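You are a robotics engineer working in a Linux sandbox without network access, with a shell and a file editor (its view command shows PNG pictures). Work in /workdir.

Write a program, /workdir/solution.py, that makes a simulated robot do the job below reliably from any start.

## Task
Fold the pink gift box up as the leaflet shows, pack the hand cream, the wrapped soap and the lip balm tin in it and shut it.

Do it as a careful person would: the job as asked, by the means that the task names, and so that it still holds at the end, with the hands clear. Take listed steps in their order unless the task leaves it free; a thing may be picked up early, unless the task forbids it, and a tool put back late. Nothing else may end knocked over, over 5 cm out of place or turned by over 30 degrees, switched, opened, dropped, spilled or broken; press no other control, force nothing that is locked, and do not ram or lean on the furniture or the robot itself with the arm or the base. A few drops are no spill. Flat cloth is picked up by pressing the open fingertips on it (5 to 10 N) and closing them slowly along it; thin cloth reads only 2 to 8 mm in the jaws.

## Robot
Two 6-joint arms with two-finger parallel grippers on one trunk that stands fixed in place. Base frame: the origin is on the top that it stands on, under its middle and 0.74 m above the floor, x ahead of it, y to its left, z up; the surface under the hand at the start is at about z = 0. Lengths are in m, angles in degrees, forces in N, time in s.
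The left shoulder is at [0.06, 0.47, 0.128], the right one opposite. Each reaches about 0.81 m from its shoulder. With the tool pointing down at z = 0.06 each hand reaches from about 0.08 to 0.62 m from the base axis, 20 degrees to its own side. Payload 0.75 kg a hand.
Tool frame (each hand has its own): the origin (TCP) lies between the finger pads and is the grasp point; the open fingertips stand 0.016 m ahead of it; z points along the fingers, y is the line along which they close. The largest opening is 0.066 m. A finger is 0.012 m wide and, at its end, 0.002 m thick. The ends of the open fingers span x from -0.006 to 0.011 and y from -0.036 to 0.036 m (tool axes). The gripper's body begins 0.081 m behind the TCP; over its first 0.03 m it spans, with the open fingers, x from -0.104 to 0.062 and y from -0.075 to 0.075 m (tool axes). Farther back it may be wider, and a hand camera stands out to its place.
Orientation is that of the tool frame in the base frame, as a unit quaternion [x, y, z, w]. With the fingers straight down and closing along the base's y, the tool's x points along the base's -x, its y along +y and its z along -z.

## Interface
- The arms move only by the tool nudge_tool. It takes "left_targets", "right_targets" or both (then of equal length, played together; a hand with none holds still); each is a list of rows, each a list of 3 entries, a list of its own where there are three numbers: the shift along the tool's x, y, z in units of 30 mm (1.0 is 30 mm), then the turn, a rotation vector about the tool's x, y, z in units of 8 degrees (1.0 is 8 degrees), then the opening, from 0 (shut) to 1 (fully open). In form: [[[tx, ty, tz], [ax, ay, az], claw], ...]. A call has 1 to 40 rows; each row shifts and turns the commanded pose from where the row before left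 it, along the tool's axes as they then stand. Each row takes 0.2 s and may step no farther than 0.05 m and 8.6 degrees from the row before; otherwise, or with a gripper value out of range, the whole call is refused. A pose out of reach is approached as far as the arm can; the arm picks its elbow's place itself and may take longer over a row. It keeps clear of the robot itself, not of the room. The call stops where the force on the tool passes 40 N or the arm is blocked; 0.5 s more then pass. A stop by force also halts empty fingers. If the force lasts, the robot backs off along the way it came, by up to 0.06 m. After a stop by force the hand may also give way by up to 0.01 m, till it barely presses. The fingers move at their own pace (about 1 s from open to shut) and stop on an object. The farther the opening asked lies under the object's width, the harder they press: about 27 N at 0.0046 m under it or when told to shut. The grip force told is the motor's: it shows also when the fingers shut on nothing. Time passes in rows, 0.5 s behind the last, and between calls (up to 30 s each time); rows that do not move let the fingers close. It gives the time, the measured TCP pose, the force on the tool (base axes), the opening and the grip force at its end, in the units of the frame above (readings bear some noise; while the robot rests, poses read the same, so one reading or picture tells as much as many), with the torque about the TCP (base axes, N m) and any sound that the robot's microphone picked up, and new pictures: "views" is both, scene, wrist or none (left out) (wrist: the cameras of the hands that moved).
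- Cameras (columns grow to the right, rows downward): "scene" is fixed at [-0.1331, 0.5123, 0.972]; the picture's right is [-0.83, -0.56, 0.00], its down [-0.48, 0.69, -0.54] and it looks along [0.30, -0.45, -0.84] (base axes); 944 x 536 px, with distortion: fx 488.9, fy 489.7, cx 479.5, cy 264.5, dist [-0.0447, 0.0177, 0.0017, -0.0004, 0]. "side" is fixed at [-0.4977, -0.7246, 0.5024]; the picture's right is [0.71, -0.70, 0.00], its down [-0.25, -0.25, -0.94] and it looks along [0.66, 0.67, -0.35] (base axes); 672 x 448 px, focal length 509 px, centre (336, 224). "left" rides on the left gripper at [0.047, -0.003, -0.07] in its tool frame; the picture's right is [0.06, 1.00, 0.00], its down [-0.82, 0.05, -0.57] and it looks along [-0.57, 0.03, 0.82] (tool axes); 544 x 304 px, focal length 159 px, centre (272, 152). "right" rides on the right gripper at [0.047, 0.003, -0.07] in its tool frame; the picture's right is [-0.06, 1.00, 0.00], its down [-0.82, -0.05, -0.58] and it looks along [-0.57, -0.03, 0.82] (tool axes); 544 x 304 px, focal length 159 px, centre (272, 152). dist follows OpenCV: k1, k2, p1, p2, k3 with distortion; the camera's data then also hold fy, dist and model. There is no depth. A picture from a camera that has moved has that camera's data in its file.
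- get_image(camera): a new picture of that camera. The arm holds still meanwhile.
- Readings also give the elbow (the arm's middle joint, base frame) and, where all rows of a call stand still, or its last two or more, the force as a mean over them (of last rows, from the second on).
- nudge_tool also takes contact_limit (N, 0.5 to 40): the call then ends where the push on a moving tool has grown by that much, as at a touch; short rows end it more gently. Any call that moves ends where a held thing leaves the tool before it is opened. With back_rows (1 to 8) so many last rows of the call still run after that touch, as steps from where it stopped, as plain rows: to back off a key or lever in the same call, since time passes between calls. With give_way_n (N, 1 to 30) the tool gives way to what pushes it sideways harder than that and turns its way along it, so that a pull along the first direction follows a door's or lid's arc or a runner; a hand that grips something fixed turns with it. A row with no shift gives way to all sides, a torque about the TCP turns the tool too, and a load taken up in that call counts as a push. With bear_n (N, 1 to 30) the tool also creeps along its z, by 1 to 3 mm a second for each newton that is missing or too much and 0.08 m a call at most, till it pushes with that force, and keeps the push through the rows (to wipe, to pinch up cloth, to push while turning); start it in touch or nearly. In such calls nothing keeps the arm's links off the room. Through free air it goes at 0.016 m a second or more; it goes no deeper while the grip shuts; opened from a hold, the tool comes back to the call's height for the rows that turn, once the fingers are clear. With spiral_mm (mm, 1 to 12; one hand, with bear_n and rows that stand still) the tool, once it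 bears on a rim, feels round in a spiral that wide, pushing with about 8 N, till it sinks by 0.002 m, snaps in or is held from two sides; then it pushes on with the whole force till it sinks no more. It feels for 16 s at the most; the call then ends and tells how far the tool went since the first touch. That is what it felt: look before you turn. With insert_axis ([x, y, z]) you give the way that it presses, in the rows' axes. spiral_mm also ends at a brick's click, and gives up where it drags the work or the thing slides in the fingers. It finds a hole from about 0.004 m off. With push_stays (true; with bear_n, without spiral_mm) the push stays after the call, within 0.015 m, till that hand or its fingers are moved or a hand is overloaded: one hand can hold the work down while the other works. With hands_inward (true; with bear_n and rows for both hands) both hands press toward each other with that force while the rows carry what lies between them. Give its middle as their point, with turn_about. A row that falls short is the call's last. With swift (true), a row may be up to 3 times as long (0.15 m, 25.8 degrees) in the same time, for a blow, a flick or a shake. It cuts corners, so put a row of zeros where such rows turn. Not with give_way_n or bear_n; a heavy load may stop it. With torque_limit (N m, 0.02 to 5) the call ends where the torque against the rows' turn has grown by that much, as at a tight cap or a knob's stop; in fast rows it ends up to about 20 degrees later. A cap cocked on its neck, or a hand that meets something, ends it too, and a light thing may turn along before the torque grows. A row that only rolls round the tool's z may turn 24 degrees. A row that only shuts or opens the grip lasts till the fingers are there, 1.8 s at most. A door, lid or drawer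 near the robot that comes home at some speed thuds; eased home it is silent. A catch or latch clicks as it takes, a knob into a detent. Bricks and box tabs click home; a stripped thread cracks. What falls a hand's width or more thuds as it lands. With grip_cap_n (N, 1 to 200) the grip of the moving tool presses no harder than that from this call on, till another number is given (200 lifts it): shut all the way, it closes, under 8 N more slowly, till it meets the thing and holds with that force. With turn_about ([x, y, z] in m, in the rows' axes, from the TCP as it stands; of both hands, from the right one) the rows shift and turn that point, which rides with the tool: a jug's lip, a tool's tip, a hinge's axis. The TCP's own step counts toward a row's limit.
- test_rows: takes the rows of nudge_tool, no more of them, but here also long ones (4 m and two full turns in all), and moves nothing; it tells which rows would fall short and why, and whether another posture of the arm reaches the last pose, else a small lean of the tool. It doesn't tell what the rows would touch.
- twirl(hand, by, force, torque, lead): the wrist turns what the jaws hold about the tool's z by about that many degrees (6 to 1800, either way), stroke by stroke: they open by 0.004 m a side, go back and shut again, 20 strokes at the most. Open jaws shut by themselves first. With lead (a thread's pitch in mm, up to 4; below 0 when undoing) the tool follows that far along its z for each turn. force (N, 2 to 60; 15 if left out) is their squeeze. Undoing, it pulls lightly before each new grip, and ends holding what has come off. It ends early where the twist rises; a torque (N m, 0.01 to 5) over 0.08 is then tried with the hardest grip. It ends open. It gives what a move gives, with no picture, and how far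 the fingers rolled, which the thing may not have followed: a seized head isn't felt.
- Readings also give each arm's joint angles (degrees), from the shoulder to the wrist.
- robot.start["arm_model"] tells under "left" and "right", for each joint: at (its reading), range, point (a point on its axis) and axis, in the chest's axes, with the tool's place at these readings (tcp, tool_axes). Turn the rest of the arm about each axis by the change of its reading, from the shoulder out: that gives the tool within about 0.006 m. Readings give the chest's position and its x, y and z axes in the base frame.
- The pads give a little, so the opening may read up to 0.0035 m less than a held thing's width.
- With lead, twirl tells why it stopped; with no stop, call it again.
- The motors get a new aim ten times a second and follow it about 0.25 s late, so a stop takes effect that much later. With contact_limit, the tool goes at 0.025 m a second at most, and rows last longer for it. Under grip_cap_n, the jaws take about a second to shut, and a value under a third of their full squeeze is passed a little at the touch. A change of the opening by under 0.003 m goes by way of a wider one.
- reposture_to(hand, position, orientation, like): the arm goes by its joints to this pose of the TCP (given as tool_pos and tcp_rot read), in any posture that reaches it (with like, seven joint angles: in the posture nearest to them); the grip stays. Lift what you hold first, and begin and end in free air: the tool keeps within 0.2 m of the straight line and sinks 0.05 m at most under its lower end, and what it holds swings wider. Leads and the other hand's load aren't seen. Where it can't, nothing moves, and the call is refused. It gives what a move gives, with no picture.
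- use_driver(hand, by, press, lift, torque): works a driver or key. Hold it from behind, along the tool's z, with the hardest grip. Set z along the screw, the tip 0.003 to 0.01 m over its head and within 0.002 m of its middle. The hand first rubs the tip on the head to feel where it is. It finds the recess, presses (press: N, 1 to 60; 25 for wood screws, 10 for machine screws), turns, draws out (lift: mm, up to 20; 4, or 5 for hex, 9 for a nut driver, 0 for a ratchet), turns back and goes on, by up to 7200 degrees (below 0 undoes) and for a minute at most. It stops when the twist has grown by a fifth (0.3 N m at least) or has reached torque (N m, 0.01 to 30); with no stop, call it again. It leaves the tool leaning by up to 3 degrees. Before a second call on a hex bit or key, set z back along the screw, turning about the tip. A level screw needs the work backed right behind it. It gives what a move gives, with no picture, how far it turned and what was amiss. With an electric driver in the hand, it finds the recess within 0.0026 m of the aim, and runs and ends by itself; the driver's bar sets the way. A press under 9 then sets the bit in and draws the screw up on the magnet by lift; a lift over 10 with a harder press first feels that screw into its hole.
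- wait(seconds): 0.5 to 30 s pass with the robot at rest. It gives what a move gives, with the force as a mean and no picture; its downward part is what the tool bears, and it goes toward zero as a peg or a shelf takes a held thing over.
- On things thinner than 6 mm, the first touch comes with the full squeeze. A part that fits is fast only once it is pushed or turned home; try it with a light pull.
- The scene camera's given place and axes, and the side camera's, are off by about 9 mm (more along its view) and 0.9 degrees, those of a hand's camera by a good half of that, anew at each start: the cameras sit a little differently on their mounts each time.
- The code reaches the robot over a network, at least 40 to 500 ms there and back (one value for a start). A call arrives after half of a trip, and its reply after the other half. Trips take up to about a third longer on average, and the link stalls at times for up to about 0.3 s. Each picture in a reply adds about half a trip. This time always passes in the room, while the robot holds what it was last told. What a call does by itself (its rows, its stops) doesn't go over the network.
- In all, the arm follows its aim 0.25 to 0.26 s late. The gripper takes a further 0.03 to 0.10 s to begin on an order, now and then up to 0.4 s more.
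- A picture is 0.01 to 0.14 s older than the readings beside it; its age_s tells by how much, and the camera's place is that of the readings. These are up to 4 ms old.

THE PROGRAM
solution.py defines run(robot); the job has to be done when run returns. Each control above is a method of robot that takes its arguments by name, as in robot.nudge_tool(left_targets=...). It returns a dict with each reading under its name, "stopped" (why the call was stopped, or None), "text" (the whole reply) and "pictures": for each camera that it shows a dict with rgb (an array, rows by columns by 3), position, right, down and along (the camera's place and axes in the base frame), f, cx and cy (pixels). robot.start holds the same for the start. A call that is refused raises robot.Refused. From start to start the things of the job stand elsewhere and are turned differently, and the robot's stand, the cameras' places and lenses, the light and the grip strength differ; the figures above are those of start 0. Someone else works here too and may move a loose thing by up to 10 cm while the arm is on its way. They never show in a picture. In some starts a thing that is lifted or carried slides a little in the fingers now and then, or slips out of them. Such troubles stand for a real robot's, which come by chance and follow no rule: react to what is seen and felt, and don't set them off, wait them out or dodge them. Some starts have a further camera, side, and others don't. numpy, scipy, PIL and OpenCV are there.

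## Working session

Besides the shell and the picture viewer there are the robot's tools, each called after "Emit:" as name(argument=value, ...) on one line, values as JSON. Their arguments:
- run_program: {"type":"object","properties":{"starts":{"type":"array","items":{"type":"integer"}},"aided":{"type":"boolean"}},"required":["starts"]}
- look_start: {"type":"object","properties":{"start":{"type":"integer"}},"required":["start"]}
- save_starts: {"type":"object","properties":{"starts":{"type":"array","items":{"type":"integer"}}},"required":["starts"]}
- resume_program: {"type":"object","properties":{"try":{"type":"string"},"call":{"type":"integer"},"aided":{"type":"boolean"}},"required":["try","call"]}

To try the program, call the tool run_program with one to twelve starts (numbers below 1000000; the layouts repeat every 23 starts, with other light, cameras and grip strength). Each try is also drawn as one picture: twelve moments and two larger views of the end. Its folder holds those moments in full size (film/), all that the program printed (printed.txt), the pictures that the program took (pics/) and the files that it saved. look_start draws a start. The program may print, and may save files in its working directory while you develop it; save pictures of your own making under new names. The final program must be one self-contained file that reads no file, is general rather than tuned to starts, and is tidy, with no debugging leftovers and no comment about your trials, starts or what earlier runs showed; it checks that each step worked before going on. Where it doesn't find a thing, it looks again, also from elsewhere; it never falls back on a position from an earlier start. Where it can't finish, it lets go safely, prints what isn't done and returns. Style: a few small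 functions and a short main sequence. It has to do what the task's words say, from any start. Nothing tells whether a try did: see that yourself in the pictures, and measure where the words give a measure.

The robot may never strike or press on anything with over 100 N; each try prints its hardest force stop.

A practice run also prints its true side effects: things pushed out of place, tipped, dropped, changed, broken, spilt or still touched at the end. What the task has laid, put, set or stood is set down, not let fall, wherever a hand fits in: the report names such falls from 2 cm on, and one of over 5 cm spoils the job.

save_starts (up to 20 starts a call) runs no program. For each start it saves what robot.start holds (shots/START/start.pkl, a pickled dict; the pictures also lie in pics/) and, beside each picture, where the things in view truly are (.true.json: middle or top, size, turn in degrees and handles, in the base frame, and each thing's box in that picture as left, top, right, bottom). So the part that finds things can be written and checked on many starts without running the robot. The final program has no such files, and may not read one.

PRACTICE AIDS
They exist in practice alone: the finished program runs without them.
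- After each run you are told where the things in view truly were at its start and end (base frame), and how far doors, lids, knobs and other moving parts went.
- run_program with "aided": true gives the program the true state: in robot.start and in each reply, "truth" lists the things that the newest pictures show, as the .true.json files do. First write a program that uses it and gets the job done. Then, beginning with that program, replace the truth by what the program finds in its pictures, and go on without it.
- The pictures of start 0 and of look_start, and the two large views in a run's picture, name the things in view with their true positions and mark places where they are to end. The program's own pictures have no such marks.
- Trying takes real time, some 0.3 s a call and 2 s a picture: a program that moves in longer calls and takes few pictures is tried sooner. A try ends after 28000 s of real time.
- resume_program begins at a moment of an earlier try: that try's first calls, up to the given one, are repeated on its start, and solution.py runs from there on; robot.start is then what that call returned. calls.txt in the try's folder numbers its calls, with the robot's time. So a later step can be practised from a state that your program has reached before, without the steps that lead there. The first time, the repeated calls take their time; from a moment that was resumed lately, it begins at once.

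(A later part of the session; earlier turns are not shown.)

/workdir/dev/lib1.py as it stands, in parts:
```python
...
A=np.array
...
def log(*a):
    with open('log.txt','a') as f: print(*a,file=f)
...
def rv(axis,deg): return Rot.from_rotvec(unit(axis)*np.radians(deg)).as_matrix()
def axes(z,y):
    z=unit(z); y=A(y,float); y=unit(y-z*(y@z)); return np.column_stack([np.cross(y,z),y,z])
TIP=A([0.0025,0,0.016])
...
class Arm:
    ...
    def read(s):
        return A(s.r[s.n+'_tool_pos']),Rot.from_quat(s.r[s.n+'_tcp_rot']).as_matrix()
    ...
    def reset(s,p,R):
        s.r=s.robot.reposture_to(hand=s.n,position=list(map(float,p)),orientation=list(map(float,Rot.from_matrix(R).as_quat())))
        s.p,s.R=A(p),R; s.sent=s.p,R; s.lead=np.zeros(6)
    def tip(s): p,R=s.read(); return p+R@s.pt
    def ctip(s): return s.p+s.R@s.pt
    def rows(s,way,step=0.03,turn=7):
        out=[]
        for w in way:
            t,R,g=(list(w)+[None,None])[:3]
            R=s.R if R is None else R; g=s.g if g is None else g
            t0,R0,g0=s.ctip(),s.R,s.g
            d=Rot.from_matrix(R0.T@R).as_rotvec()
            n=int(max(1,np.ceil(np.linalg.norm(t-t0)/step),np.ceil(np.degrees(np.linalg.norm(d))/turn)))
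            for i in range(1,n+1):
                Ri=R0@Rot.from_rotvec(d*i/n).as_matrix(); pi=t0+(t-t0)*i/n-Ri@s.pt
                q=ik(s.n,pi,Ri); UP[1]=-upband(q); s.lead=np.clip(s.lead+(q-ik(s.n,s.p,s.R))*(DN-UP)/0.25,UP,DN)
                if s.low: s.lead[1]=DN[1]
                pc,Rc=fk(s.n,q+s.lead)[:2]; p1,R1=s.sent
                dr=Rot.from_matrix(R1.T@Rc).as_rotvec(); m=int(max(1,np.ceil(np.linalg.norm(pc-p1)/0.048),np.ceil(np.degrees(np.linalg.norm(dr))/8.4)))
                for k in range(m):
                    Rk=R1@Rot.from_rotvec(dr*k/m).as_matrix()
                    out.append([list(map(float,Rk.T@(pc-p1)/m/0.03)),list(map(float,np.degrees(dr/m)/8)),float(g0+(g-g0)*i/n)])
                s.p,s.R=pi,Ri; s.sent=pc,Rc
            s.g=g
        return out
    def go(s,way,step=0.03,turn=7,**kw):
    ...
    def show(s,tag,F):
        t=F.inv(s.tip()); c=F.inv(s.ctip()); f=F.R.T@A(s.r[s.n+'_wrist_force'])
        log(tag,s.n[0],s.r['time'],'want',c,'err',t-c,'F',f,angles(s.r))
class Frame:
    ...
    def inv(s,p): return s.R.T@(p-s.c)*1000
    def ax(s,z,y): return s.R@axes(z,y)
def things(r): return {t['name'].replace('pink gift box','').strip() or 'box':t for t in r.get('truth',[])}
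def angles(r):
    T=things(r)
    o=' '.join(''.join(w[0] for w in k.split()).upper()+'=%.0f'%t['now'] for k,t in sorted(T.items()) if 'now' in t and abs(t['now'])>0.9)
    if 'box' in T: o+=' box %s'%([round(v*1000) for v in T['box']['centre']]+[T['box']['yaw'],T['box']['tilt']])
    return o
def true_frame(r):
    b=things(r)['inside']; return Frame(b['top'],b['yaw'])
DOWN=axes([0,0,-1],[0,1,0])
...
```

View /workdir/t.png

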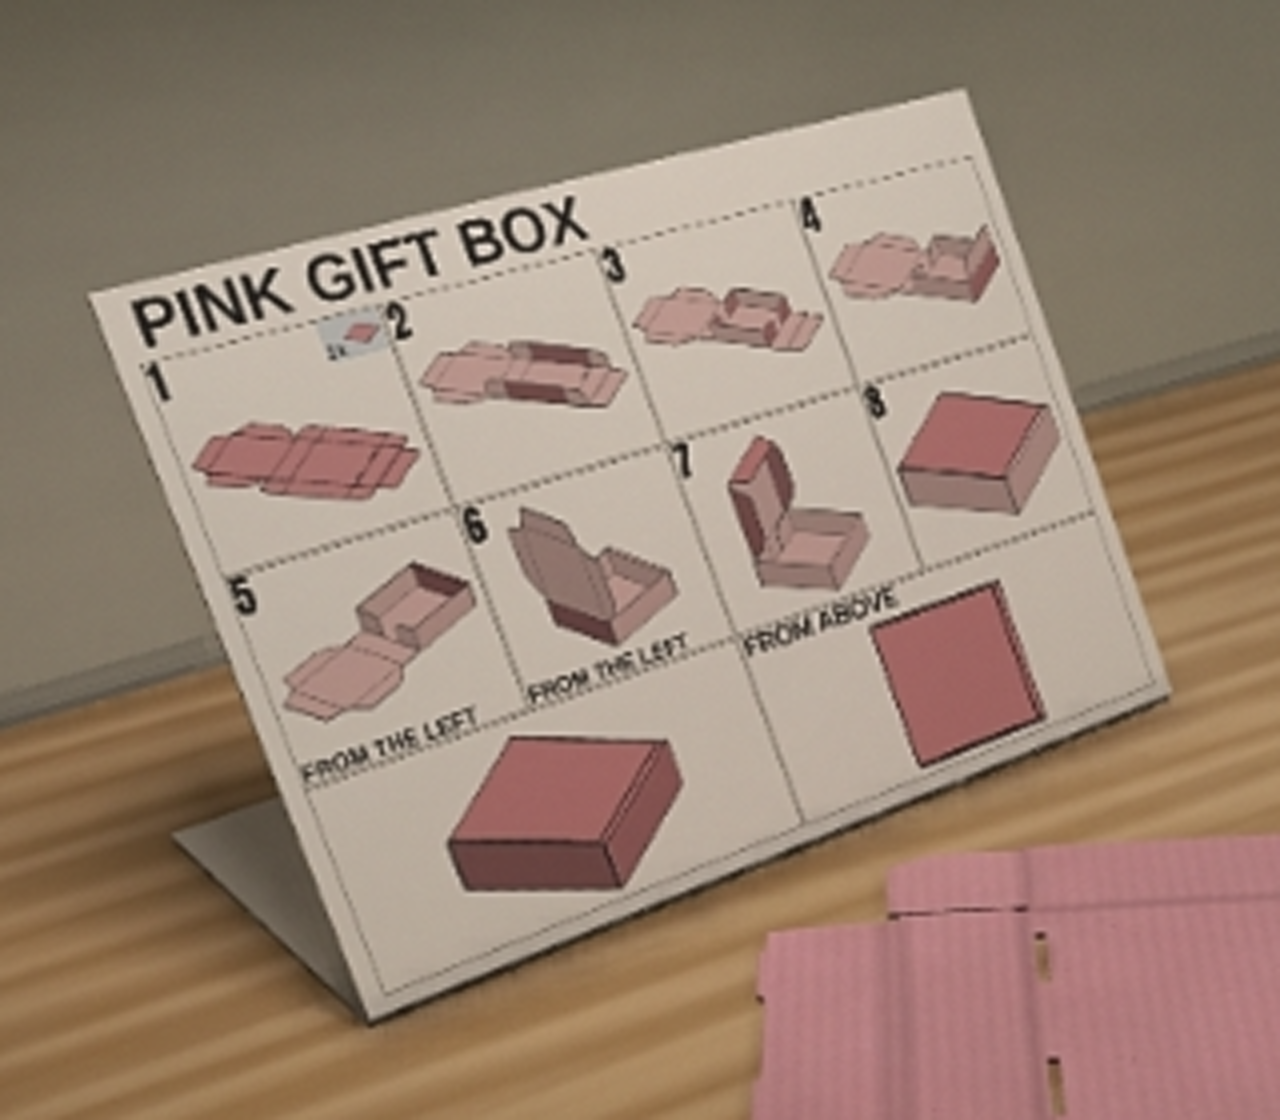

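```bash
cd /workdir && cat > dev/e1.py <<'EOF'
def run(robot):
    L,R=Arm(robot,'left'),Arm(robot,'right'); F=true_frame(robot.start)
    L.reset([0.25,0.2,0.25],DOWN); R.reset([0.22,-0.15,0.22],DOWN)
    Rr=F.ax([0,-0.8,-1],[1,0,0]); 
    R.go([(F(0,100,150),Rr,1),(F(-5,40,25),Rr)]); R.show('above',F)
    R.go([(F(-5,40,-8),)],step=0.005); R.show('press',F)
    L.pt=TIP+[0,0.033,0]
    F=true_frame(R.r); Y=-45
    lean=lambda a,t=0,y=0:F.R@rv([0,0,1],y)@axes([np.tan(np.radians(a)),t,-1],[-1,0,0])
    arc=lambda r,a:F(-81.5-r*np.cos(np.radians(a)),Y,1.5+r*np.sin(np.radians(a)))
    now=lambda:things(L.r)['left side']['now']
    L.go([(F(-140,-75,100),lean(3),1)],views='both')
    V=[('hard',lambda a:lean(2),1),('hardfast',lambda a:lean(2),0),('follow',lambda a:lean(1-min(a,25)),1),('corner',lambda a:lean(3,0.15,-20),1)]
    for name,ori,slow in V:
        F=true_frame(L.r); log(name)
        L.go([(F(-142,Y,20),ori(0))])
        L.low=True
        L.go([(F(-140,Y,5),)],step=0.005); L.show('down',F)
        L.go([(F(-90,Y,4),)],step=0.005); L.show('in',F)
        L.low=False
        W=[(arc(50,a)+F.R[:,0]*0.042*np.cos(np.radians(a))**2-[0,0,0.012*np.sin(np.radians(a))],ori(a)) for a in (8,14,20,26,32,40,50,60)]
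        if slow:
            for i,w in enumerate(W):
                L.go([w],step=0.005); L.show('up',F)
                if i and now()<2: break
        else: L.go(W[1::2]); L.show('up',F)
        if now()>25: break
    L.go([(L.ctip(),)],views='both')
    if now()<25: return
    L.go([(F(-145,Y,50),lean(15)),(F(-140,Y,8),)]); L.show('off',F)
    for a in (60,90,110,130,150):
        L.go([(arc(32,b),) for b in range(10,a+1,10)],step=0.01); L.show('fold%d'%a,F)
        L.go([(arc(32,b),) for b in range(a,9,-10)],step=0.01); L.show('free',F)
        log(angles(robot.wait(seconds=10)))
    L.go([(L.ctip(),)],views='both'); log(L.r['right_wrist_force'])
EOF
cat dev/lib1.py dev/e1.py > solution.py
```

```text
(no output)
```

Emit:
run_program(starts=[5], aided=true)

```text
start 5: the program ran to its end; ended at 46 s after 25 calls; force stops 0; side effects: gift is still touched; picture: runs/014_start5/film.png
truly, at the start (base frame, m): pink gift box middle [0.166, -0.078, 0.002], turned -175.0 degrees; hand cream middle [0.233, 0.257, 0.019], turned -99.0 degrees; pink gift box inside top [0.166, -0.079, 0.003], turned -175.0 degrees; wrapped soap middle [0.16, 0.268, 0.019], turned -99.0 degrees; lip balm tin middle [0.085, 0.28, 0.019], turned -99.0 degrees; pink gift box left front ear middle [0.264, 0.043, 0.002], turned to -0.0 degrees (shut 90.0, open 0.0); pink gift box left side middle [0.273, -0.069, 0.002], turned to -0.0 degrees (shut 90.0, open 0.0); gift box leaflet middle [0.501, 0.029, 0.133], turned -83.0 degrees; pink gift box front wall middle [0.157, 0.034, 0.002], turned to -0.0 degrees (shut 90.0, open 0.0); pink gift box wall top middle [0.155, 0.063, 0.002], turned to -0.0 degrees (shut 90.0, open 0.0); pink gift box inner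 wall middle [0.153, 0.091, 0.002], turned to -0.0 degrees (shut 90.0, open 0.0); pink gift box left back ear middle [0.282, -0.181, 0.002], turned to 0.0 degrees (shut 90.0, open 0.0); pink gift box back wall middle [0.175, -0.19, 0.002], turned to -0.0 degrees (shut 90.0, open 0.0); pink gift box right front ear middle [0.05, 0.026, 0.002], turned to -0.0 degrees (shut 90.0, open 0.0); pink gift box right side middle [0.059, -0.086, 0.002], turned to -0.0 degrees (shut 90.0, open 0.0); gift goods board middle [0.158, 0.268, 0.005], turned -99.0 degrees
truly, at the end (base frame, m): pink gift box middle [0.152, -0.071, 0.002], turned -169.0 degrees; hand cream middle [0.233, 0.257, 0.019], turned -99.0 degrees; pink gift box inside top [0.152, -0.073, 0.003], turned -169.0 degrees; wrapped soap middle [0.16, 0.268, 0.019], turned -99.0 degrees; lip balm tin middle [0.085, 0.28, 0.019], turned -99.0 degrees; pink gift box back wall middle [0.174, -0.181, 0.002], turned to 0.1 degrees (shut 90.0, open 0.0); pink gift box left front ear middle [0.235, 0.061, 0.002], turned to 0.0 degrees (shut 90.0, open 0.0); pink gift box left side middle [0.257, -0.05, 0.002], turned to 0.1 degrees (shut 90.0, open 0.0); pink gift box front wall middle [0.13, 0.039, 0.002], turned to 1.0 degrees (shut 90.0, open 0.0); pink gift box wall top middle [0.124, 0.067, 0.002], turned to -0.0 degrees (shut 90.0, open 0.0); pink gift box left back ear middle [0.279, -0.159, 0.002], turned to 0.1 degrees (shut 90.0, open 0.0); pink gift box right side middle [0.047, -0.092, 0.002], turned to 0.1 degrees (shut 90.0, open 0.0); pink gift box inner wall middle [0.118, 0.095, 0.003], turned to 0.0 degrees (shut 90.0, open 0.0); pink gift box right back ear middle [0.069, -0.202, 0.002], turned to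 0.1 degrees (shut 90.0, open 0.0); pink gift box lid middle [0.195, -0.286, 0.002], turned to -0.1 degrees (shut 90.0, open 0.0); pink gift box right front ear middle [0.025, 0.018, 0.002], turned to -0.0 degrees (shut 90.0, open 0.0)
truly, parts that move: pink gift box left front ear turns from 90 (shut) to 0 (open) degrees: -0 at the start, -0 to -0 on the way, 0 at the end; pink gift box left side turns from 90 (shut) to 0 (open) degrees: -0 at the start, -0 to 1.4 on the way, 0.1 at the end; pink gift box front wall turns from 90 (shut) to 0 (open) degrees: -0 at the start, -0 to 1 on the way, 1 at the end; pink gift box wall top turns from 90 (shut) to 0 (open) degrees: -0 at the start, -0 to -0 on the way, -0 at the end; pink gift box inner wall turns from 90 (shut) to 0 (open) degrees: -0 at the start, -0 to -0 on the way, 0 at the end; pink gift box left back ear turns from 90 (shut) to 0 (open) degrees: 0 at the start, 0 to 0.1 on the way, 0.1 at the end; pink gift box back wall turns from 90 (shut) to 0 (open) degrees: -0 at the start, -0 to 0.2 on the way, 0.1 at the end; pink gift box right front ear turns from 90 (shut) to 0 (open) degrees: -0 at the start, -0 to -0 on the way, -0 at the end
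```

```bash
cd /workdir && cat $(ls -d runs/*|tail -1)/log.txt | cut -c1-170
```

```text
above r 9.1 want [-5. 40. 25.] err [ 1.2  2.7 -0.6] F [2.2 1.7 1. ]  box [166, -78, 2, -175.0, 0]
press r 11.2 want [-5. 40. -8.] err [-0.6 -3.4 11. ] F [ 2.8  7.1 20.1]  box [169, -72, 2, -176.0, 0]
hard
down l 17.5 want [-140.  -45.    5.] err [-0.4 -2.5 -3.2] F [-0.  -0.5 10.2]  box [169, -72, 2, -176.0, 0]
in l 20.4 want [-90. -45.   4.] err [-34.2  -8.1  -0.4] F [-16.3   4.4  11. ] LS=1 box [165, -71, 1, -175.0, 0]
up l 21.5 want [-89.8 -45.    6.8] err [-5.6 -2.3 -1.6] F [ 0.2  5.  -1.2]  box [161, -71, 2, -173.0, 0]
up l 22.4 want [-90.5 -45.   10.7] err [-0.5 -0.2  2.7] F [ 0.2 -0.6 -2. ]  box [161, -71, 2, -173.0, 0]
hardfast
down l 25.2 want [-140.  -45.    5.] err [-1.7 -2.5 -3.1] F [ 0.6 -1.3  5.4]  box [161, -71, 2, -173.0, 0]
in l 28.2 want [-90. -45.   4.] err [-36.9  -5.3  -0. ] F [-18.2   3.1  13.2] LS=1 box [159, -70, 1, -172.0, 0]
up l 29.7 want [-96.  -45.   34.4] err [-0.2 -0.8  2.1] F [-0.4 -0.1 -1.8]  box [156, -70, 2, -171.0, 0]
follow
down l 32.3 want [-140.  -45.    5.] err [-2.2 -1.7 -2.2] F [-0.9  0.1  5.8]  box [156, -70, 2, -171.0, 0]
in l 35.2 want [-90. -45.   4.] err [-23.9  -1.1   1. ] F [-10.3   0.2  14.3]  box [156, -70, 2, -171.0, 0]
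up l 36.4 want [-89.8 -45.    6.8] err [-2.7  1.1  6.2] F [-2.   4.4  1.8]  box [156, -70, 2, -171.0, 0]
up l 37.3 want [-90.5 -45.   10.7] err [0.3 1.5 9.3] F [0.1 3.3 5.1]  box [156, -70, 2, -171.0, 0]
corner
down l 40.3 want [-140.  -45.    5.] err [ 0.3 -0.7 -2.1] F [-0.8 -2.   9.2]  box [156, -70, 2, -171.0, 0]
in l 43.2 want [-90. -45.   4.] err [-38.3  -5.2  -0.4] F [-19.5   3.5  13.1]  box [155, -70, 2, -170.0, 0]
up l 44.1 want [-89.8 -45.    6.8] err [-4.6 -0.3  3. ] F [-0.1  3.6 -0.4] FW=1 box [152, -71, 2, -169.0, 0]
up l 45.0 want [-90.5 -45.   10.7] err [-1.1 -2.   1.1] F [-0.3 -0.2 -1.9] FW=1 box [152, -71, 2, -169.0, 0]
```

```bash
cd /workdir && cat > dev/e1.py <<'EOF'
def run(robot):
    L,R=Arm(robot,'left'),Arm(robot,'right'); F=true_frame(robot.start)
    L.reset([0.25,0.2,0.25],DOWN); R.reset([0.22,-0.15,0.22],DOWN)
    Rr=F.ax([0,-0.8,-1],[1,0,0]); 
    R.go([(F(0,100,150),Rr,1),(F(-5,40,25),Rr)]); R.show('above',F)
    R.go([(F(-5,40,-6),)],step=0.005); R.show('press',F)
    L.pt=TIP+[0,0.033,0]
    F=true_frame(R.r); Y=-45
    lean=lambda a,t=0,y=0:F.R@rv([0,0,1],y)@axes([np.tan(np.radians(a)),t,-1],[-1,0,0])
    arc=lambda r,a:F(-81.5-r*np.cos(np.radians(a)),Y,1.5+r*np.sin(np.radians(a)))
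    now=lambda n='left side':things(L.r)[n]['now']
    L.go([(F(-140,-75,100),lean(3),1)],views='both')
    V=[('fast8',lambda a:lean(4),22),('fast5',lambda a:lean(4),14),('fastlean',lambda a:lean(14),18)]
    for name,ori,push in V:
        F=true_frame(L.r); log(name)
        L.go([(F(-142,Y,20),ori(0))])
        L.low=True
        L.go([(F(-140,Y,4),)],step=0.005); L.show('down',F)
        L.go([(F(-132+push,Y,3),)],step=0.005); L.show('in',F)
        L.low=False
        W=[(arc(50,a)+F.R[:,0]*push/1000*np.cos(np.radians(a))**2-[0,0,0.004*np.sin(np.radians(a))],ori(a)) for a in (5,20,35,50)]
        L.go(W); L.show('up',F)
        if now()>25: break
    if now()<25:
        F=true_frame(L.r)
        ear=lambda r,a:F(-105,-84.8-r*np.cos(np.radians(a)),1.5+r*np.sin(np.radians(a)))
        L.go([(F(-105,-155,30),lean(4,0,90))],views='both')
        L.low=True
        L.go([(F(-105,-153,4),)],step=0.005); L.show('down',F)
        L.go([(F(-105,-133,3),)],step=0.005); L.show('in',F)
        L.low=False
        for a in (5,15,25,35,50,70,90):
            L.go([(ear(50,a),)]); L.show('ear',F)
        L.go([(ear(75,60),)],views='both'); L.show('ear free',F)
        log(angles(robot.wait(seconds=10)))
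        return
    L.go([(F(-145,Y,50),lean(15)),(F(-140,Y,8),)]); L.show('off',F)
    for a in (60,90,110,130,150):
        L.go([(arc(32,b),) for b in range(10,a+1,10)],step=0.01); L.show('fold%d'%a,F)
        L.go([(arc(32,b),) for b in range(a,9,-10)],step=0.01); L.show('free',F)
        log(angles(robot.wait(seconds=10)))
    L.go([(L.ctip(),)],views='both'); log(L.r['right_wrist_force'])
EOF
cat dev/lib1.py dev/e1.py > solution.py
```

```text
(no output)
```

Emit:
run_program(starts=[5], aided=true)

```text
start 5: the program ran to its end; ended at 59 s after 29 calls; force stops 0; side effects: gift is still touched; picture: runs/015_start5/film.png
truly, at the start (base frame, m): pink gift box middle [0.166, -0.078, 0.002], turned -175.0 degrees; hand cream middle [0.233, 0.257, 0.019], turned -99.0 degrees; pink gift box inside top [0.166, -0.079, 0.003], turned -175.0 degrees; wrapped soap middle [0.16, 0.268, 0.019], turned -99.0 degrees; lip balm tin middle [0.085, 0.28, 0.019], turned -99.0 degrees; pink gift box left front ear middle [0.264, 0.043, 0.002], turned to -0.0 degrees (shut 90.0, open 0.0); pink gift box left side middle [0.273, -0.069, 0.002], turned to -0.0 degrees (shut 90.0, open 0.0); gift box leaflet middle [0.501, 0.029, 0.133], turned -83.0 degrees; pink gift box front wall middle [0.157, 0.034, 0.002], turned to -0.0 degrees (shut 90.0, open 0.0); pink gift box wall top middle [0.155, 0.063, 0.002], turned to -0.0 degrees (shut 90.0, open 0.0); pink gift box inner wall middle [0.153, 0.091, 0.002], turned to -0.0 degrees (shut 90.0, open 0.0); pink gift box left back ear middle [0.282, -0.181, 0.002], turned to 0.0 degrees (shut 90.0, open 0.0); pink gift box back wall middle [0.175, -0.19, 0.002], turned to -0.0 degrees (shut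 90.0, open 0.0); pink gift box right front ear middle [0.05, 0.026, 0.002], turned to -0.0 degrees (shut 90.0, open 0.0); pink gift box right side middle [0.059, -0.086, 0.002], turned to -0.0 degrees (shut 90.0, open 0.0); gift goods board middle [0.158, 0.268, 0.005], turned -99.0 degrees
truly, at the end (base frame, m): pink gift box middle [0.165, -0.072, 0.002], turned -175.0 degrees; hand cream middle [0.233, 0.257, 0.019], turned -99.0 degrees; pink gift box inside top [0.166, -0.074, 0.003], turned -175.0 degrees; wrapped soap middle [0.16, 0.268, 0.019], turned -99.0 degrees; lip balm tin middle [0.085, 0.28, 0.019], turned -99.0 degrees; pink gift box back wall middle [0.176, -0.184, 0.002], turned to 0.1 degrees (shut 90.0, open 0.0); pink gift box left front ear middle [0.262, 0.043, 0.021], turned to 40.6 degrees (shut 90.0, open 0.0); pink gift box left side middle [0.272, -0.062, 0.002], turned to 0.1 degrees (shut 90.0, open 0.0); pink gift box left back ear middle [0.282, -0.173, 0.002], turned to 0.2 degrees (shut 90.0, open 0.0); pink gift box right side middle [0.059, -0.082, 0.002], turned to 0.1 degrees (shut 90.0, open 0.0); pink gift box right back ear middle [0.069, -0.194, 0.002], turned to 0.1 degrees (shut 90.0, open 0.0); pink gift box front wall middle [0.155, 0.04, 0.002], turned to 0.0 degrees (shut 90.0, open 0.0); pink gift box wall top middle [0.152, 0.068, 0.002], turned to -0.0 degrees (shut 90.0, open 0.0); pink gift box inner wall middle [0.149, 0.097, 0.002], turned to -0.0 degrees (shut 90.0, open 0.0); pink gift box lid middle [0.186, -0.291, 0.002], turned to -0.1 degrees (shut 90.0, open 0.0); pink gift box left lid wing middle [0.283, -0.285, 0.002], turned to 0.0 degrees (shut 90.0, open 0.0)
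truly, parts that move: pink gift box left front ear turns from 90 (shut) to 0 (open) degrees: -0 at the start, -0 to 84.9 on the way, 40.6 at the end; pink gift box left side turns from 90 (shut) to 0 (open) degrees: -0 at the start, -0.1 to 0.6 on the way, 0.1 at the end; pink gift box front wall turns from 90 (shut) to 0 (open) degrees: -0 at the start, -0 to -0 on the way, 0 at the end; pink gift box wall top turns from 90 (shut) to 0 (open) degrees: -0 at the start, -0 to -0 on the way, -0 at the end; pink gift box inner wall turns from 90 (shut) to 0 (open) degrees: -0 at the start, -0 to -0 on the way, -0 at the end; pink gift box left back ear turns from 90 (shut) to 0 (open) degrees: 0 at the start, 0 to 0.2 on the way, 0.2 at the end; pink gift box back wall turns from 90 (shut) to 0 (open) degrees: -0 at the start, -0 to 0.2 on the way, 0.1 at the end; pink gift box right front ear turns from 90 (shut) to 0 (open) degrees: -0 at the start, -0 to -0 on the way, -0 at the end
```

```bash
cd /workdir && cat $(ls -d runs/*|tail -1)/log.txt | cut -c1-170
```

```text
above r 9.1 want [-5. 40. 25.] err [ 1.2  2.7 -0.6] F [2.2 1.7 1. ]  box [166, -78, 2, -175.0, 0]
press r 11.2 want [-5. 40. -6.] err [-0.3 -2.2  9. ] F [ 2.7  5.8 17.6]  box [169, -74, 2, -176.0, 0]
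fast8
down l 17.5 want [-140.  -45.    4.] err [ 0.4 -1.5 -2.2] F [-0.9 -1.  13.3]  box [169, -73, 2, -176.0, 0]
in l 19.6 want [-110.  -45.    3.] err [-19.   -3.   -1.1] F [-10.    6.9  11. ]  box [169, -73, 2, -176.0, 0]
up l 21.1 want [-104.5  -45.    36.7] err [-0.  -0.   1.7] F [ 0.2  0.6 -2.2]  box [166, -73, 2, -175.0, 0]
fast5
down l 23.8 want [-140.  -45.    4.] err [-0.9 -2.  -2.3] F [ 0.  -1.1 10.6]  box [166, -73, 2, -175.0, 0]
in l 25.5 want [-118.  -45.    3.] err [-18.9  -2.2  -1.1] F [-11.2   5.3  11.6]  box [166, -73, 2, -175.0, 0]
up l 27.0 want [-107.9  -45.    36.7] err [-0.8 -0.5  1.2] F [ 0.5  0.8 -2.3]  box [165, -72, 2, -175.0, 0]
fastlean
down l 29.6 want [-140.  -45.    4.] err [-1.  -1.6 -2.7] F [-2.1 -0.2  9.4]  box [165, -72, 2, -175.0, 0]
in l 31.5 want [-114.  -45.    3.] err [-18.   -3.   -1.6] F [-10.9   5.3  11.4]  box [165, -72, 2, -175.0, 0]
up l 33.0 want [-106.2  -45.    36.7] err [-0.9 -0.1  1.8] F [ 0.6  0.2 -1.8]  box [165, -72, 2, -174.0, 0]
down l 38.6 want [-105. -153.    4.] err [-2.2 -2.9 -1.3] F [0.  0.4 1.1]  box [165, -72, 2, -174.0, 0]
in l 40.3 want [-105. -133.    3.] err [-0.9 -6.1 -1.6] F [  2.5 -11.7   2.9]  box [165, -72, 2, -174.0, 0]
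ear l 41.2 want [-105.  -134.6    5.9] err [-1.  -4.8 -2.7] F [-1.7  0.5 -2.1] LFE=2 box [165, -72, 2, -174.0, 0]
ear l 42.1 want [-105.  -133.1   14.4] err [-1.  -5.  -1.7] F [ 1.1 -5.6 -1.9] LFE=11 box [165, -72, 2, -174.0, 0]
ear l 43.0 want [-105.  -130.1   22.6] err [-1.2 -5.6 -0.9] F [ 1.  -5.7 -0.8] LFE=20 box [165, -72, 2, -174.0, 0]
ear l 44.0 want [-105.  -125.8   30.2] err [-1.5 -5.4  1.5] F [ 1.9 -9.7  2.2] LFE=30 box [165, -72, 2, -174.0, 0]
ear l 44.9 want [-105.  -116.9   39.8] err [-2.1 -7.7  0.6] F [  4.2 -16.3   8.5] LFE=41 box [165, -72, 2, -175.0, 0]
ear l 45.9 want [-105.  -101.9   48.5] err [-1.9 -2.8  7.4] F [  3.5 -10.7  12. ] LFE=65 box [165, -72, 2, -175.0, 0]
ear l 46.8 want [-105.   -84.8   51.5] err [-1.4 -0.  10.2] F [ 1.5 -5.1 13.1] LFE=85 box [165, -72, 2, -175.0, 0]
ear free l 47.9 want [-105.  -122.3   66.5] err [-0.2 -0.5  1.4] F [-1.6  4.3 -0.1] LFE=41 box [165, -72, 2, -175.0, 0]
LFE=41 box [165, -72, 2, -175.0, 0]
```

```bash
cd /workdir && cat > dev/e1.py <<'EOF'
def run(robot):
    L,R=Arm(robot,'left'),Arm(robot,'right'); F=true_frame(robot.start)
    L.pt=TIP+[0,0.033,0]
    L.reset(*L.read())
    lean=lambda a,t=0,y=0:F.R@rv([0,0,1],y)@axes([np.tan(np.radians(a)),t,-1],[-1,0,0])
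    ear=lambda r,a:F(-110,-84.8-r*np.cos(np.radians(a)),1.5+r*np.sin(np.radians(a)))
    L.go([(ear(75,25),lean(4,0,90))])
    for a in (90,110,130,150):
        L.go([(ear(45,b),) for b in range(30,a+1,10)],step=0.01); L.show('fold%d'%a,F)
        L.go([(ear(45,b),) for b in range(a,29,-10)],step=0.01); L.show('free',F)
    L.go([(L.ctip(),)],views='both')
    L.go([(ear(85,60),),(ear(85,150),)]); L.show('over',F)
    for a in (80,60,40):
        L.go([(ear(45,b),) for b in range(140,a-1,-10)],step=0.01); L.show('back%d'%a,F)
        L.go([(ear(45,b),) for b in range(a,141,10)],step=0.01); L.show('free',F)
    L.go([(ear(85,110),)]); L.pt=TIP
    L.go([(F(-120,-88,80),),(F(-120,-88,35),)]); L.go([(L.ctip(),None,0)],grip_cap_n=12); L.show('grip',F)
    for a in range(10,61,10):
        p=A([-81.5,-88,1.5])+rv([0,1,0],a)@A([-38.5,0,40])
        L.go([(F(*p)-[0,0,0.006],)]); L.show('side%d'%a,F)
    L.go([(L.ctip(),None,0.5)]); L.go([(L.ctip()+[0,0,0.05],)],views='both'); L.show('free',F)
EOF
cat dev/lib1.py dev/e1.py > solution.py
```

```text
(no output)
```

Emit:
resume_program(try="015_start5", call=29, aided=true)

```text
start 5: the program ran to its end; ended at 119 s after 29 calls; force stops 0; side effects: gift is still touched; picture: runs/016_start5/film.png
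truly, at the start (base frame, m): pink gift box middle [0.166, -0.078, 0.002], turned -175.0 degrees; hand cream middle [0.233, 0.257, 0.019], turned -99.0 degrees; pink gift box inside top [0.166, -0.079, 0.003], turned -175.0 degrees; wrapped soap middle [0.16, 0.268, 0.019], turned -99.0 degrees; lip balm tin middle [0.085, 0.28, 0.019], turned -99.0 degrees; pink gift box left front ear middle [0.264, 0.043, 0.002], turned to -0.0 degrees (shut 90.0, open 0.0); pink gift box left side middle [0.273, -0.069, 0.002], turned to -0.0 degrees (shut 90.0, open 0.0); gift box leaflet middle [0.501, 0.029, 0.133], turned -83.0 degrees; pink gift box front wall middle [0.157, 0.034, 0.002], turned to -0.0 degrees (shut 90.0, open 0.0); pink gift box wall top middle [0.155, 0.063, 0.002], turned to -0.0 degrees (shut 90.0, open 0.0); pink gift box inner wall middle [0.153, 0.091, 0.002], turned to -0.0 degrees (shut 90.0, open 0.0); pink gift box left back ear middle [0.282, -0.181, 0.002], turned to 0.0 degrees (shut 90.0, open 0.0); pink gift box back wall middle [0.175, -0.19, 0.002], turned to -0.0 degrees (shut 90.0, open 0.0); pink gift box right front ear middle [0.05, 0.026, 0.002], turned to -0.0 degrees (shut 90.0, open 0.0); pink gift box right side middle [0.059, -0.086, 0.002], turned to -0.0 degrees (shut 90.0, open 0.0); gift goods board middle [0.158, 0.268, 0.005], turned -99.0 degrees
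truly, at the end (base frame, m): pink gift box middle [0.158, -0.07, 0.002], turned -170.0 degrees; hand cream middle [0.233, 0.257, 0.019], turned -99.0 degrees; pink gift box inside top [0.159, -0.072, 0.003], turned -170.0 degrees; wrapped soap middle [0.16, 0.268, 0.019], turned -99.0 degrees; lip balm tin middle [0.085, 0.28, 0.019], turned -99.0 degrees; pink gift box back wall middle [0.178, -0.181, 0.002], turned to 0.1 degrees (shut 90.0, open 0.0); pink gift box left front ear middle [0.243, 0.035, 0.034], turned to 78.1 degrees (shut 90.0, open 0.0); pink gift box left side middle [0.263, -0.052, 0.006], turned to 10.4 degrees (shut 90.0, open 0.0); pink gift box left back ear middle [0.282, -0.162, 0.006], turned to 0.3 degrees (shut 90.0, open 0.0); pink gift box right side middle [0.053, -0.089, 0.002], turned to 0.1 degrees (shut 90.0, open 0.0); pink gift box right back ear middle [0.072, -0.199, 0.002], turned to 1.2 degrees (shut 90.0, open 0.0); pink gift box front wall middle [0.139, 0.04, 0.002], turned to -0.0 degrees (shut 90.0, open 0.0); pink gift box wall top middle [0.134, 0.069, 0.002], turned to -0.0 degrees (shut 90.0, open 0.0); pink gift box inner wall middle [0.129, 0.097, 0.002], turned to -0.0 degrees (shut 90.0, open 0.0); pink gift box lid middle [0.196, -0.286, 0.002], turned to -0.1 degrees (shut 90.0, open 0.0); pink gift box left lid wing middle [0.292, -0.273, 0.002], turned to 0.0 degrees (shut 90.0, open 0.0)
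truly, parts that move: pink gift box left front ear turns from 90 (shut) to 0 (open) degrees: -0 at the start, -0 to 154.4 on the way, 78.1 at the end; pink gift box left side turns from 90 (shut) to 0 (open) degrees: -0 at the start, -0.1 to 31.3 on the way, 10.4 at the end; pink gift box front wall turns from 90 (shut) to 0 (open) degrees: -0 at the start, -0 to -0 on the way, -0 at the end; pink gift box wall top turns from 90 (shut) to 0 (open) degrees: -0 at the start, -0 to -0 on the way, -0 at the end; pink gift box inner wall turns from 90 (shut) to 0 (open) degrees: -0 at the start, -0 to -0 on the way, -0 at the end; pink gift box left back ear turns from 90 (shut) to 0 (open) degrees: 0 at the start, 0 to 0.3 on the way, 0.3 at the end; pink gift box back wall turns from 90 (shut) to 0 (open) degrees: -0 at the start, -0 to 1.2 on the way, 0.1 at the end; pink gift box right front ear turns from 90 (shut) to 0 (open) degrees: -0 at the start, -0 to -0 on the way, -0 at the end
```

```bash
cd /workdir && cat $(ls -d runs/*|tail -1)/log.txt | cut -c1-170
```

```text
fold90 l 63.6 want [-110.   -84.8   46.5] err [-1.6 -2.2 -4.4] F [ 1.6 -5.4 -0.7] LFE=84 box [165, -72, 2, -175.0, 0]
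free l 65.8 want [-110.  -123.8   24. ] err [ 1.  -0.1  0.9] F [-1.9  3.2 -0.4] LFE=43 box [165, -72, 2, -175.0, 0]
fold110 l 68.3 want [-110.   -69.4   43.8] err [-1.4 -3.1 -4.1] F [ 1.  -5.5 -0.3] LFE=105 box [165, -72, 2, -175.0, 0]
free l 70.8 want [-110.  -123.8   24. ] err [1.4 0.5 0. ] F [-1.5  4.8 -0.8] LFE=52 box [165, -72, 2, -175.0, 0]
fold130 l 73.7 want [-110.   -55.9   36. ] err [-0.6 -3.3 -3.2] F [ 1.7 -5.1 -0.1] LFE=128 box [165, -72, 2, -175.0, 0]
free l 76.6 want [-110.  -123.8   24. ] err [ 2.1 -0.2  0.8] F [-1.   4.9 -0.6] LFE=65 box [166, -72, 2, -175.0, 0]
fold150 l 79.9 want [-110.   -45.8   24. ] err [-0.6 -2.4 -4.1] F [ 1.2 -5.7  1.1] LFE=154 box [166, -72, 2, -175.0, 0]
free l 83.2 want [-110.  -123.8   24. ] err [1.1 0.2 1. ] F [-1.3  4.  -0.7] LFE=80 box [166, -72, 2, -175.0, 0]
over l 86.5 want [-110.   -11.2   44. ] err [-0.8 -3.  -4.4] F [ 1.9 -6.7 -0.2] LFE=79 box [166, -72, 2, -175.0, 0]
back80 l 89.4 want [-110.   -92.6   45.8] err [1.4 0.6 2.1] F [-1.7  4.6 -0.6] LFE=71 box [166, -72, 2, -175.0, 0]
free l 91.5 want [-110.   -50.3   30.4] err [ 0.4 -1.9 -4.5] F [ 1.9 -5.9  0.6] LFE=70 box [166, -72, 2, -175.0, 0]
back60 l 94.0 want [-110.  -107.3   40.5] err [1.7 1.1 1.3] F [-2.   5.4  0.3] LFE=53 box [166, -72, 2, -175.0, 0]
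free l 96.5 want [-110.   -50.3   30.4] err [ 0.  -2.  -3.8] F [ 2.3 -5.8 -0.6] LFE=61 box [166, -72, 2, -175.0, 0]
back40 l 99.4 want [-110.  -119.3   30.4] err [1.4 0.4 0.9] F [-2.7  4.6  0.2] LFE=34 box [166, -72, 2, -175.0, 0]
free l 102.3 want [-110.   -50.3   30.4] err [ 0.3 -2.5 -4.4] F [ 1.8 -4.5 -1.3] LFE=60 box [166, -72, 2, -175.0, 0]
grip l 110.2 want [-120.  -88.   35.] err [ 2.3  0.3 -5.6] F [-0.9  3.6  1.3] LFE=79 box [165, -72, 2, -174.0, 0]
side10 l 111.1 want [-112.5  -88.    41.6] err [ 0.9 -0.4 -6.7] F [-2.9  4.9 -6.1] LFE=81 LS=7 box [164, -72, 2, -174.0, 0]
side20 l 112.6 want [-104.   -88.    46.3] err [-1.2 -0.7 -5.2] F [-4.5  7.9 -5. ] LFE=84 LS=13 box [163, -71, 3, -173.0, 1]
side30 l 113.5 want [-94.8 -88.   49.4] err [-6.1 -2.7 -5.9] F [-7.   6.6 -5.4] BW=1 LFE=84 LS=15 RBE=1 box [162, -70, 3, -172.0, 1]
side40 l 114.9 want [-85.3 -88.   50.9] err [-8.4 -4.2 -5.1] F [-6.5  5.9 -4.7] BW=1 LFE=85 LS=19 RBE=1 box [160, -70, 3, -171.0, 1]
side50 l 115.8 want [-75.6 -88.   50.7] err [-12.2  -4.3  -3.7] F [-6.7  3.6 -2.7] LFE=86 LS=24 RBE=1 box [159, -70, 2, -171.0, 1]
side60 l 116.7 want [-66.1 -88.   48.8] err [-13.4  -4.4  -1. ] F [-7.1  2.4 -0.4] LFE=86 LS=31 RBE=1 box [158, -70, 2, -170.0, 0]
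free l 119.2 want [-66.1 -88.   98.8] err [ 0.3 -2.2 -0.2] F [-0.1  1.1 -1.7] LFE=78 LS=10 RBE=1 box [158, -70, 2, -170.0, 0]
```

```bash
cd /workdir && tail -3 runs/016_start5/calls.txt | cut -c1-200; cat > dev/e1.py <<'EOF'
def run(robot):
    L,R=Arm(robot,'left'),Arm(robot,'right'); F=true_frame(robot.start)
    L.reset(*L.read()); Y=-30
    lean=lambda a,t=0,y=0:F.R@rv([0,0,1],y)@axes([np.tan(np.radians(a)),t,-1],[-1,0,0])
    arc=lambda r,a:F(-81.5-r*np.cos(np.radians(a)),Y,1.5+r*np.sin(np.radians(a)))
    L.go([(F(-145,Y,60),lean(35),0),(F(-142,Y,15),)]); L.low=True
    L.go([(F(-140,Y,4),),(F(-120,Y,4),)],step=0.005); L.show('in',F); L.low=False
    L.go([(arc(36,15),),(arc(36,30),)],step=0.01); L.show('30',F)
    for a in (45,60,75,90):
        L.go([(arc(38,a),lean(20,0.2))],step=0.01); L.show('fold%d'%a,F)
    L.go([(arc(38,b),) for b in range(90,19,-10)],step=0.01,views='both'); L.show('free',F)
    L.go([(arc(38,b),) for b in range(20,91,10)],step=0.01)
    for a in (105,120,135,150,165,180,195):
        L.go([(arc(38,a),lean(10,0.2))],step=0.01); L.show('fold%d'%a,F)
    L.go([(L.ctip(),)],views='both')
    for a in range(180,50,-15):
        L.go([(arc(38,a),)],step=0.01); L.show('back%d'%a,F)
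    log(angles(robot.wait(seconds=30)))
    L.go([(L.ctip(),)],views='both'); log(L.r['right_wrist_force'])
EOF
cat dev/lib1.py dev/e1.py > solution.py
```

```text
56 116.7 s nudge_tool
57 118.0 s nudge_tool
58 119.2 s nudge_tool
```

Emit:
resume_program(try="016_start5", call=58, aided=true)

```text
start 5: the program ran to its end; ended at 185 s after 29 calls; force stops 1, the hardest at 40 N; side effects: gift is still touched; gift left side is still touched; picture: runs/017_start5/film.png
truly, at the start (base frame, m): pink gift box middle [0.166, -0.078, 0.002], turned -175.0 degrees; hand cream middle [0.233, 0.257, 0.019], turned -99.0 degrees; pink gift box inside top [0.166, -0.079, 0.003], turned -175.0 degrees; wrapped soap middle [0.16, 0.268, 0.019], turned -99.0 degrees; lip balm tin middle [0.085, 0.28, 0.019], turned -99.0 degrees; pink gift box left front ear middle [0.264, 0.043, 0.002], turned to -0.0 degrees (shut 90.0, open 0.0); pink gift box left side middle [0.273, -0.069, 0.002], turned to -0.0 degrees (shut 90.0, open 0.0); gift box leaflet middle [0.501, 0.029, 0.133], turned -83.0 degrees; pink gift box front wall middle [0.157, 0.034, 0.002], turned to -0.0 degrees (shut 90.0, open 0.0); pink gift box wall top middle [0.155, 0.063, 0.002], turned to -0.0 degrees (shut 90.0, open 0.0); pink gift box inner wall middle [0.153, 0.091, 0.002], turned to -0.0 degrees (shut 90.0, open 0.0); pink gift box left back ear middle [0.282, -0.181, 0.002], turned to 0.0 degrees (shut 90.0, open 0.0); pink gift box back wall middle [0.175, -0.19, 0.002], turned to -0.0 degrees (shut 90.0, open 0.0); pink gift box right front ear middle [0.05, 0.026, 0.002], turned to -0.0 degrees (shut 90.0, open 0.0); pink gift box right side middle [0.059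, -0.086, 0.002], turned to -0.0 degrees (shut 90.0, open 0.0); gift goods board middle [0.158, 0.268, 0.005], turned -99.0 degrees
truly, at the end (base frame, m): pink gift box middle [0.115, -0.113, 0.002], turned -146.0 degrees; hand cream middle [0.233, 0.257, 0.019], turned -99.0 degrees; pink gift box inside top [0.116, -0.115, 0.003], turned -146.0 degrees; wrapped soap middle [0.16, 0.268, 0.019], turned -99.0 degrees; lip balm tin middle [0.085, 0.28, 0.019], turned -99.0 degrees; pink gift box left side middle [0.196, -0.059, 0.022], turned to 51.9 degrees (shut 90.0, open 0.0); pink gift box left back ear middle [0.258, -0.152, 0.022], turned to 0.2 degrees (shut 90.0, open 0.0); pink gift box back wall middle [0.178, -0.207, 0.002], turned to 0.0 degrees (shut 90.0, open 0.0); pink gift box left front ear middle [0.127, 0.002, 0.039], turned to 77.8 degrees (shut 90.0, open 0.0); pink gift box right side middle [0.026, -0.173, 0.002], turned to 0.2 degrees (shut 90.0, open 0.0); pink gift box front wall middle [0.052, -0.02, 0.002], turned to -0.0 degrees (shut 90.0, open 0.0); pink gift box right back ear middle [0.088, -0.266, 0.002], turned to 0.7 degrees (shut 90.0, open 0.0); pink gift box lid middle [0.237, -0.295, 0.002], turned to -0.0 degrees (shut 90.0, open 0.0); pink gift box left lid wing middle [0.319, -0.244, 0.002], turned to 0.0 degrees (shut 90.0, open 0.0); pink gift box wall top middle [0.036, 0.004, 0.002], turned to 0.1 degrees (shut 90.0, open 0.0); pink gift box inner wall middle [0.02, 0.027, 0.002], turned to 0.0 degrees (shut 90.0, open 0.0)
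truly, parts that move: pink gift box left front ear turns from 90 (shut) to 0 (open) degrees: -0 at the start, -0 to 154.4 on the way, 77.8 at the end; pink gift box left side turns from 90 (shut) to 0 (open) degrees: -0 at the start, -0 to 92.1 on the way, 51.9 at the end; pink gift box front wall turns from 90 (shut) to 0 (open) degrees: -0 at the start, -0 to -0 on the way, -0 at the end; pink gift box wall top turns from 90 (shut) to 0 (open) degrees: -0 at the start, -0 to 0.1 on the way, 0.1 at the end; pink gift box inner wall turns from 90 (shut) to 0 (open) degrees: -0 at the start, -0 to 0.1 on the way, 0 at the end; pink gift box left back ear turns from 90 (shut) to 0 (open) degrees: 0 at the start, 0 to 0.3 on the way, 0.2 at the end; pink gift box back wall turns from 90 (shut) to 0 (open) degrees: -0 at the start, -0 to 1.2 on the way, 0 at the end; pink gift box right front ear turns from 90 (shut) to 0 (open) degrees: -0 at the start, -0 to -0 on the way, -0 at the end
```

```bash
cd /workdir && cat $(ls -d runs/*|tail -1)/log.txt | cut -c1-170; ls $(ls -d runs/*|tail -1)/pics
```

```text
in l 126.5 want [-120.  -30.    4.] err [-15.5  -3.6  -4.9] F [-10.8   6.2  11.3] LFE=78 LS=10 RBE=1 box [158, -70, 2, -170.0, 0]
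30 l 127.7 want [-112.7  -30.    19.5] err [-8.8 -3.8 -3.7] F [-7.1  5.6 -3.3] LFE=78 LS=30 RBE=1 box [158, -70, 2, -170.0, 0]
fold45 l 128.9 want [-108.4  -30.    28.4] err [-11.4  -2.7  -2.2] F [-6.9  5.8 -1.9] LFE=78 LS=39 RBE=1 box [158, -70, 2, -170.0, 0]
fold60 l 129.8 want [-100.5  -30.    34.4] err [-13.6  -2.6  -1.6] F [-6.7  4.4 -1.7] LFE=78 LS=49 RBE=1 box [158, -70, 2, -170.0, 0]
fold75 l 130.8 want [-91.3 -30.   38.2] err [-15.5  -2.7   0.2] F [-6.5  2.  -0.8] LFE=78 LS=59 RBE=1 box [158, -70, 2, -170.0, 0]
fold90 l 131.7 want [-81.5 -30.   39.5] err [-15.   -2.6   4.2] F [-6.9  3.   2.3] LFE=78 LS=72 RBE=1 box [158, -70, 2, -170.0, 0]
free l 134.0 want [-117.2  -30.    14.5] err [-8.6 -2.  -0.2] F [-3.1 -4.6  3.5] LFE=78 LS=26 RBE=1 box [158, -70, 2, -170.0, 0]
fold105 l 137.6 want [-71.7 -30.   38.2] err [-9.3 -0.8  8.7] F [-4.6  2.7  3.7] LFE=78 LS=91 RBE=1 box [158, -70, 2, -170.0, 0]
fold120 l 138.5 want [-62.5 -30.   34.4] err [-17.7  -0.6  12.7] F [-8.9  2.1  5.8] LFE=78 LS=92 RBE=1 box [158, -70, 1, -170.0, 0]
fold135 l 139.4 want [-54.6 -30.   28.4] err [-26.1   0.4  17.2] F [-13.2  -3.5  19.5] LFE=78 LS=92 RBE=1 box [158, -70, 1, -170.0, 0]
fold150 l 140.3 want [-48.6 -30.   20.5] err [-32.7   1.8  23.2] F [-14.   -8.9  23.4] LFE=78 LS=92 RBE=1 box [158, -70, 1, -170.0, 0]
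fold165 l 141.2 want [-44.8 -30.   11.3] err [-37.    3.3  29.9] F [-17.2 -11.1  27.5] LFE=78 LS=92 RBE=1 box [158, -71, 1, -170.0, 0]
fold180 l 142.1 want [-43.5 -30.    1.5] err [-39.1   5.3  37. ] F [-18.1 -12.9  32. ] LFE=78 LS=92 RBE=1 box [158, -71, 1, -170.0, 0]
  STOP stopped in row 1 (left hand): the force on the tool passed its limit at 40 N (the readings are from after the stop); the commanded pose is now the measured one
fold195 l 143.2 want [-85.  -23.8  36. ] err [0. 0. 0.] F [-1.8  0.7  1.5] LFE=78 LS=92 RBE=1 box [158, -71, 2, -170.0, 0]
back180 l 146.2 want [-43.5 -30.    1.5] err [-6.   0.8  5.8] F [-3.   2.1  1.9] LFE=78 LS=88 box [127, -97, 2, -153.0, 0]
back165 l 147.1 want [-44.8 -30.   11.3] err [-1.5  2.6 13.8] F [-0.9 -0.6 -2.5] LFE=78 LS=64 box [117, -111, 2, -147.0, 0]
back150 l 148.0 want [-48.6 -30.   20.5] err [-0.2  2.7 13.5] F [ 0.1 -0.2 -2.4] LFE=78 LS=52 box [115, -113, 2, -146.0, 0]
back135 l 148.9 want [-54.6 -30.   28.4] err [-0.5  2.  13.8] F [-0.4 -1.  -2.1] LFE=78 LS=52 box [115, -113, 2, -146.0, 0]
back120 l 149.8 want [-62.5 -30.   34.4] err [ 1.4  2.5 14. ] F [ 0.6 -0.3 -2.1] LFE=78 LS=52 box [115, -113, 2, -146.0, 0]
back105 l 150.8 want [-71.7 -30.   38.2] err [ 1.6  2.9 15.3] F [ 0.6 -0.6 -0.6] LFE=78 LS=52 box [115, -113, 2, -146.0, 0]
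back90 l 151.7 want [-81.5 -30.   39.5] err [ 2.4  1.9 10.1] F [ 1.  -4.9 -0.4] LFE=78 LS=52 box [115, -113, 2, -146.0, 0]
back75 l 152.6 want [-91.3 -30.   38.2] err [2.5 2.3 8.9] F [ 1.  -4.1 -0.7] LFE=78 LS=52 box [115, -113, 2, -146.0, 0]
back60 l 153.5 want [-100.5  -30.    34.4] err [2.5 2.4 9.6] F [ 0.9 -4.   0.4] LFE=78 LS=52 box [115, -113, 2, -146.0, 0]
LFE=78 LS=52 box [115, -113, 2, -146.0, 0]
[0.4, -0.4, 1.1]
078_left.json
078_left.png
078_scene.json
078_scene.png
088_left.json
088_left.png
088_scene.json
088_scene.png
098_left.json
098_left.png
098_scene.json
098_scene.png
111_left.json
111_left.png
111_scene.json
111_scene.png
```

```bash
cd /workdir && sed -i 's/if s.low: s.lead\[1\]=DN\[1\]/if s.low is not False: s.lead[1]=DN[1]*s.low+UP[1]*(1-s.low)/' dev/lib1.py && cat > dev/e1.py <<'EOF'
def run(robot):
    L,R=Arm(robot,'left'),Arm(robot,'right'); F=true_frame(robot.start)
    L.reset([0.25,0.2,0.25],DOWN); R.reset([0.22,-0.15,0.22],DOWN)
    Rr=F.ax([0,-0.8,-1],[1,0,0]); 
    R.go([(F(0,100,150),Rr,1),(F(-5,40,25),Rr)]); R.show('above',F)
    R.go([(F(-5,40,-6),)],step=0.005); R.show('press',F)
    L.pt=TIP+[0,0.033,0]
    F=true_frame(R.r); Y=-50
    lean=lambda a,t=0,y=0:F.R@rv([0,0,1],y)@axes([np.tan(np.radians(a)),t,-1],[-1,0,0])
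    arc=lambda r,a:F(-81.5-r*np.cos(np.radians(a)),Y,1.5+r*np.sin(np.radians(a)))
    now=lambda n='left side':things(L.r)[n]['now']
    def sh(tag): log(tag,F.inv(L.tip()),'F',F.R.T@A(L.r['left_wrist_force']),'tilt',np.degrees(F.R.T@L.read()[1][:,2])[:2],'ang',now(),'edge z %.1f'%(51*np.sin(np.radians(now()))),F.inv(A(things(L.r)['left side']['pivot']))[:2])
    L.go([(F(-140,-75,100),lean(3),1)],views='both')
    for name,ori,push in [('p20',lambda a:lean(3),20),('p26',lambda a:lean(3),26),('p20f',lambda a:lean(2-a),20),('p20l',lambda a:lean(12),20)]:
        F=true_frame(L.r); log(name)
        L.go([(F(-142,Y,20),ori(0))])
        L.low=1
        L.go([(F(-137,Y,6),)],step=0.005); sh('down')
        L.low=0.6
        L.go([(F(-130+push,Y,4),)],step=0.005); sh('in')
        for l in (0.4,0.2,0.0):
            L.low=l; L.go([(F(-130+push,Y,4),)]); sh('low%.1f'%l)
        for i,a in enumerate(range(6,41,3)):
            L.go([(arc(49,a)+F.R[:,0]*push/1000*np.cos(np.radians(a))**2-[0,0,0.004*np.sin(np.radians(a))],ori(a))]); sh('a%d'%a)
            if i>1 and now()<2: break
        L.low=False
        if now()>25: break
    L.go([(F(-145,Y,50),lean(15))],views='both'); sh('off')
EOF
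cat dev/lib1.py dev/e1.py > solution.py
```

```text
(no output)
```

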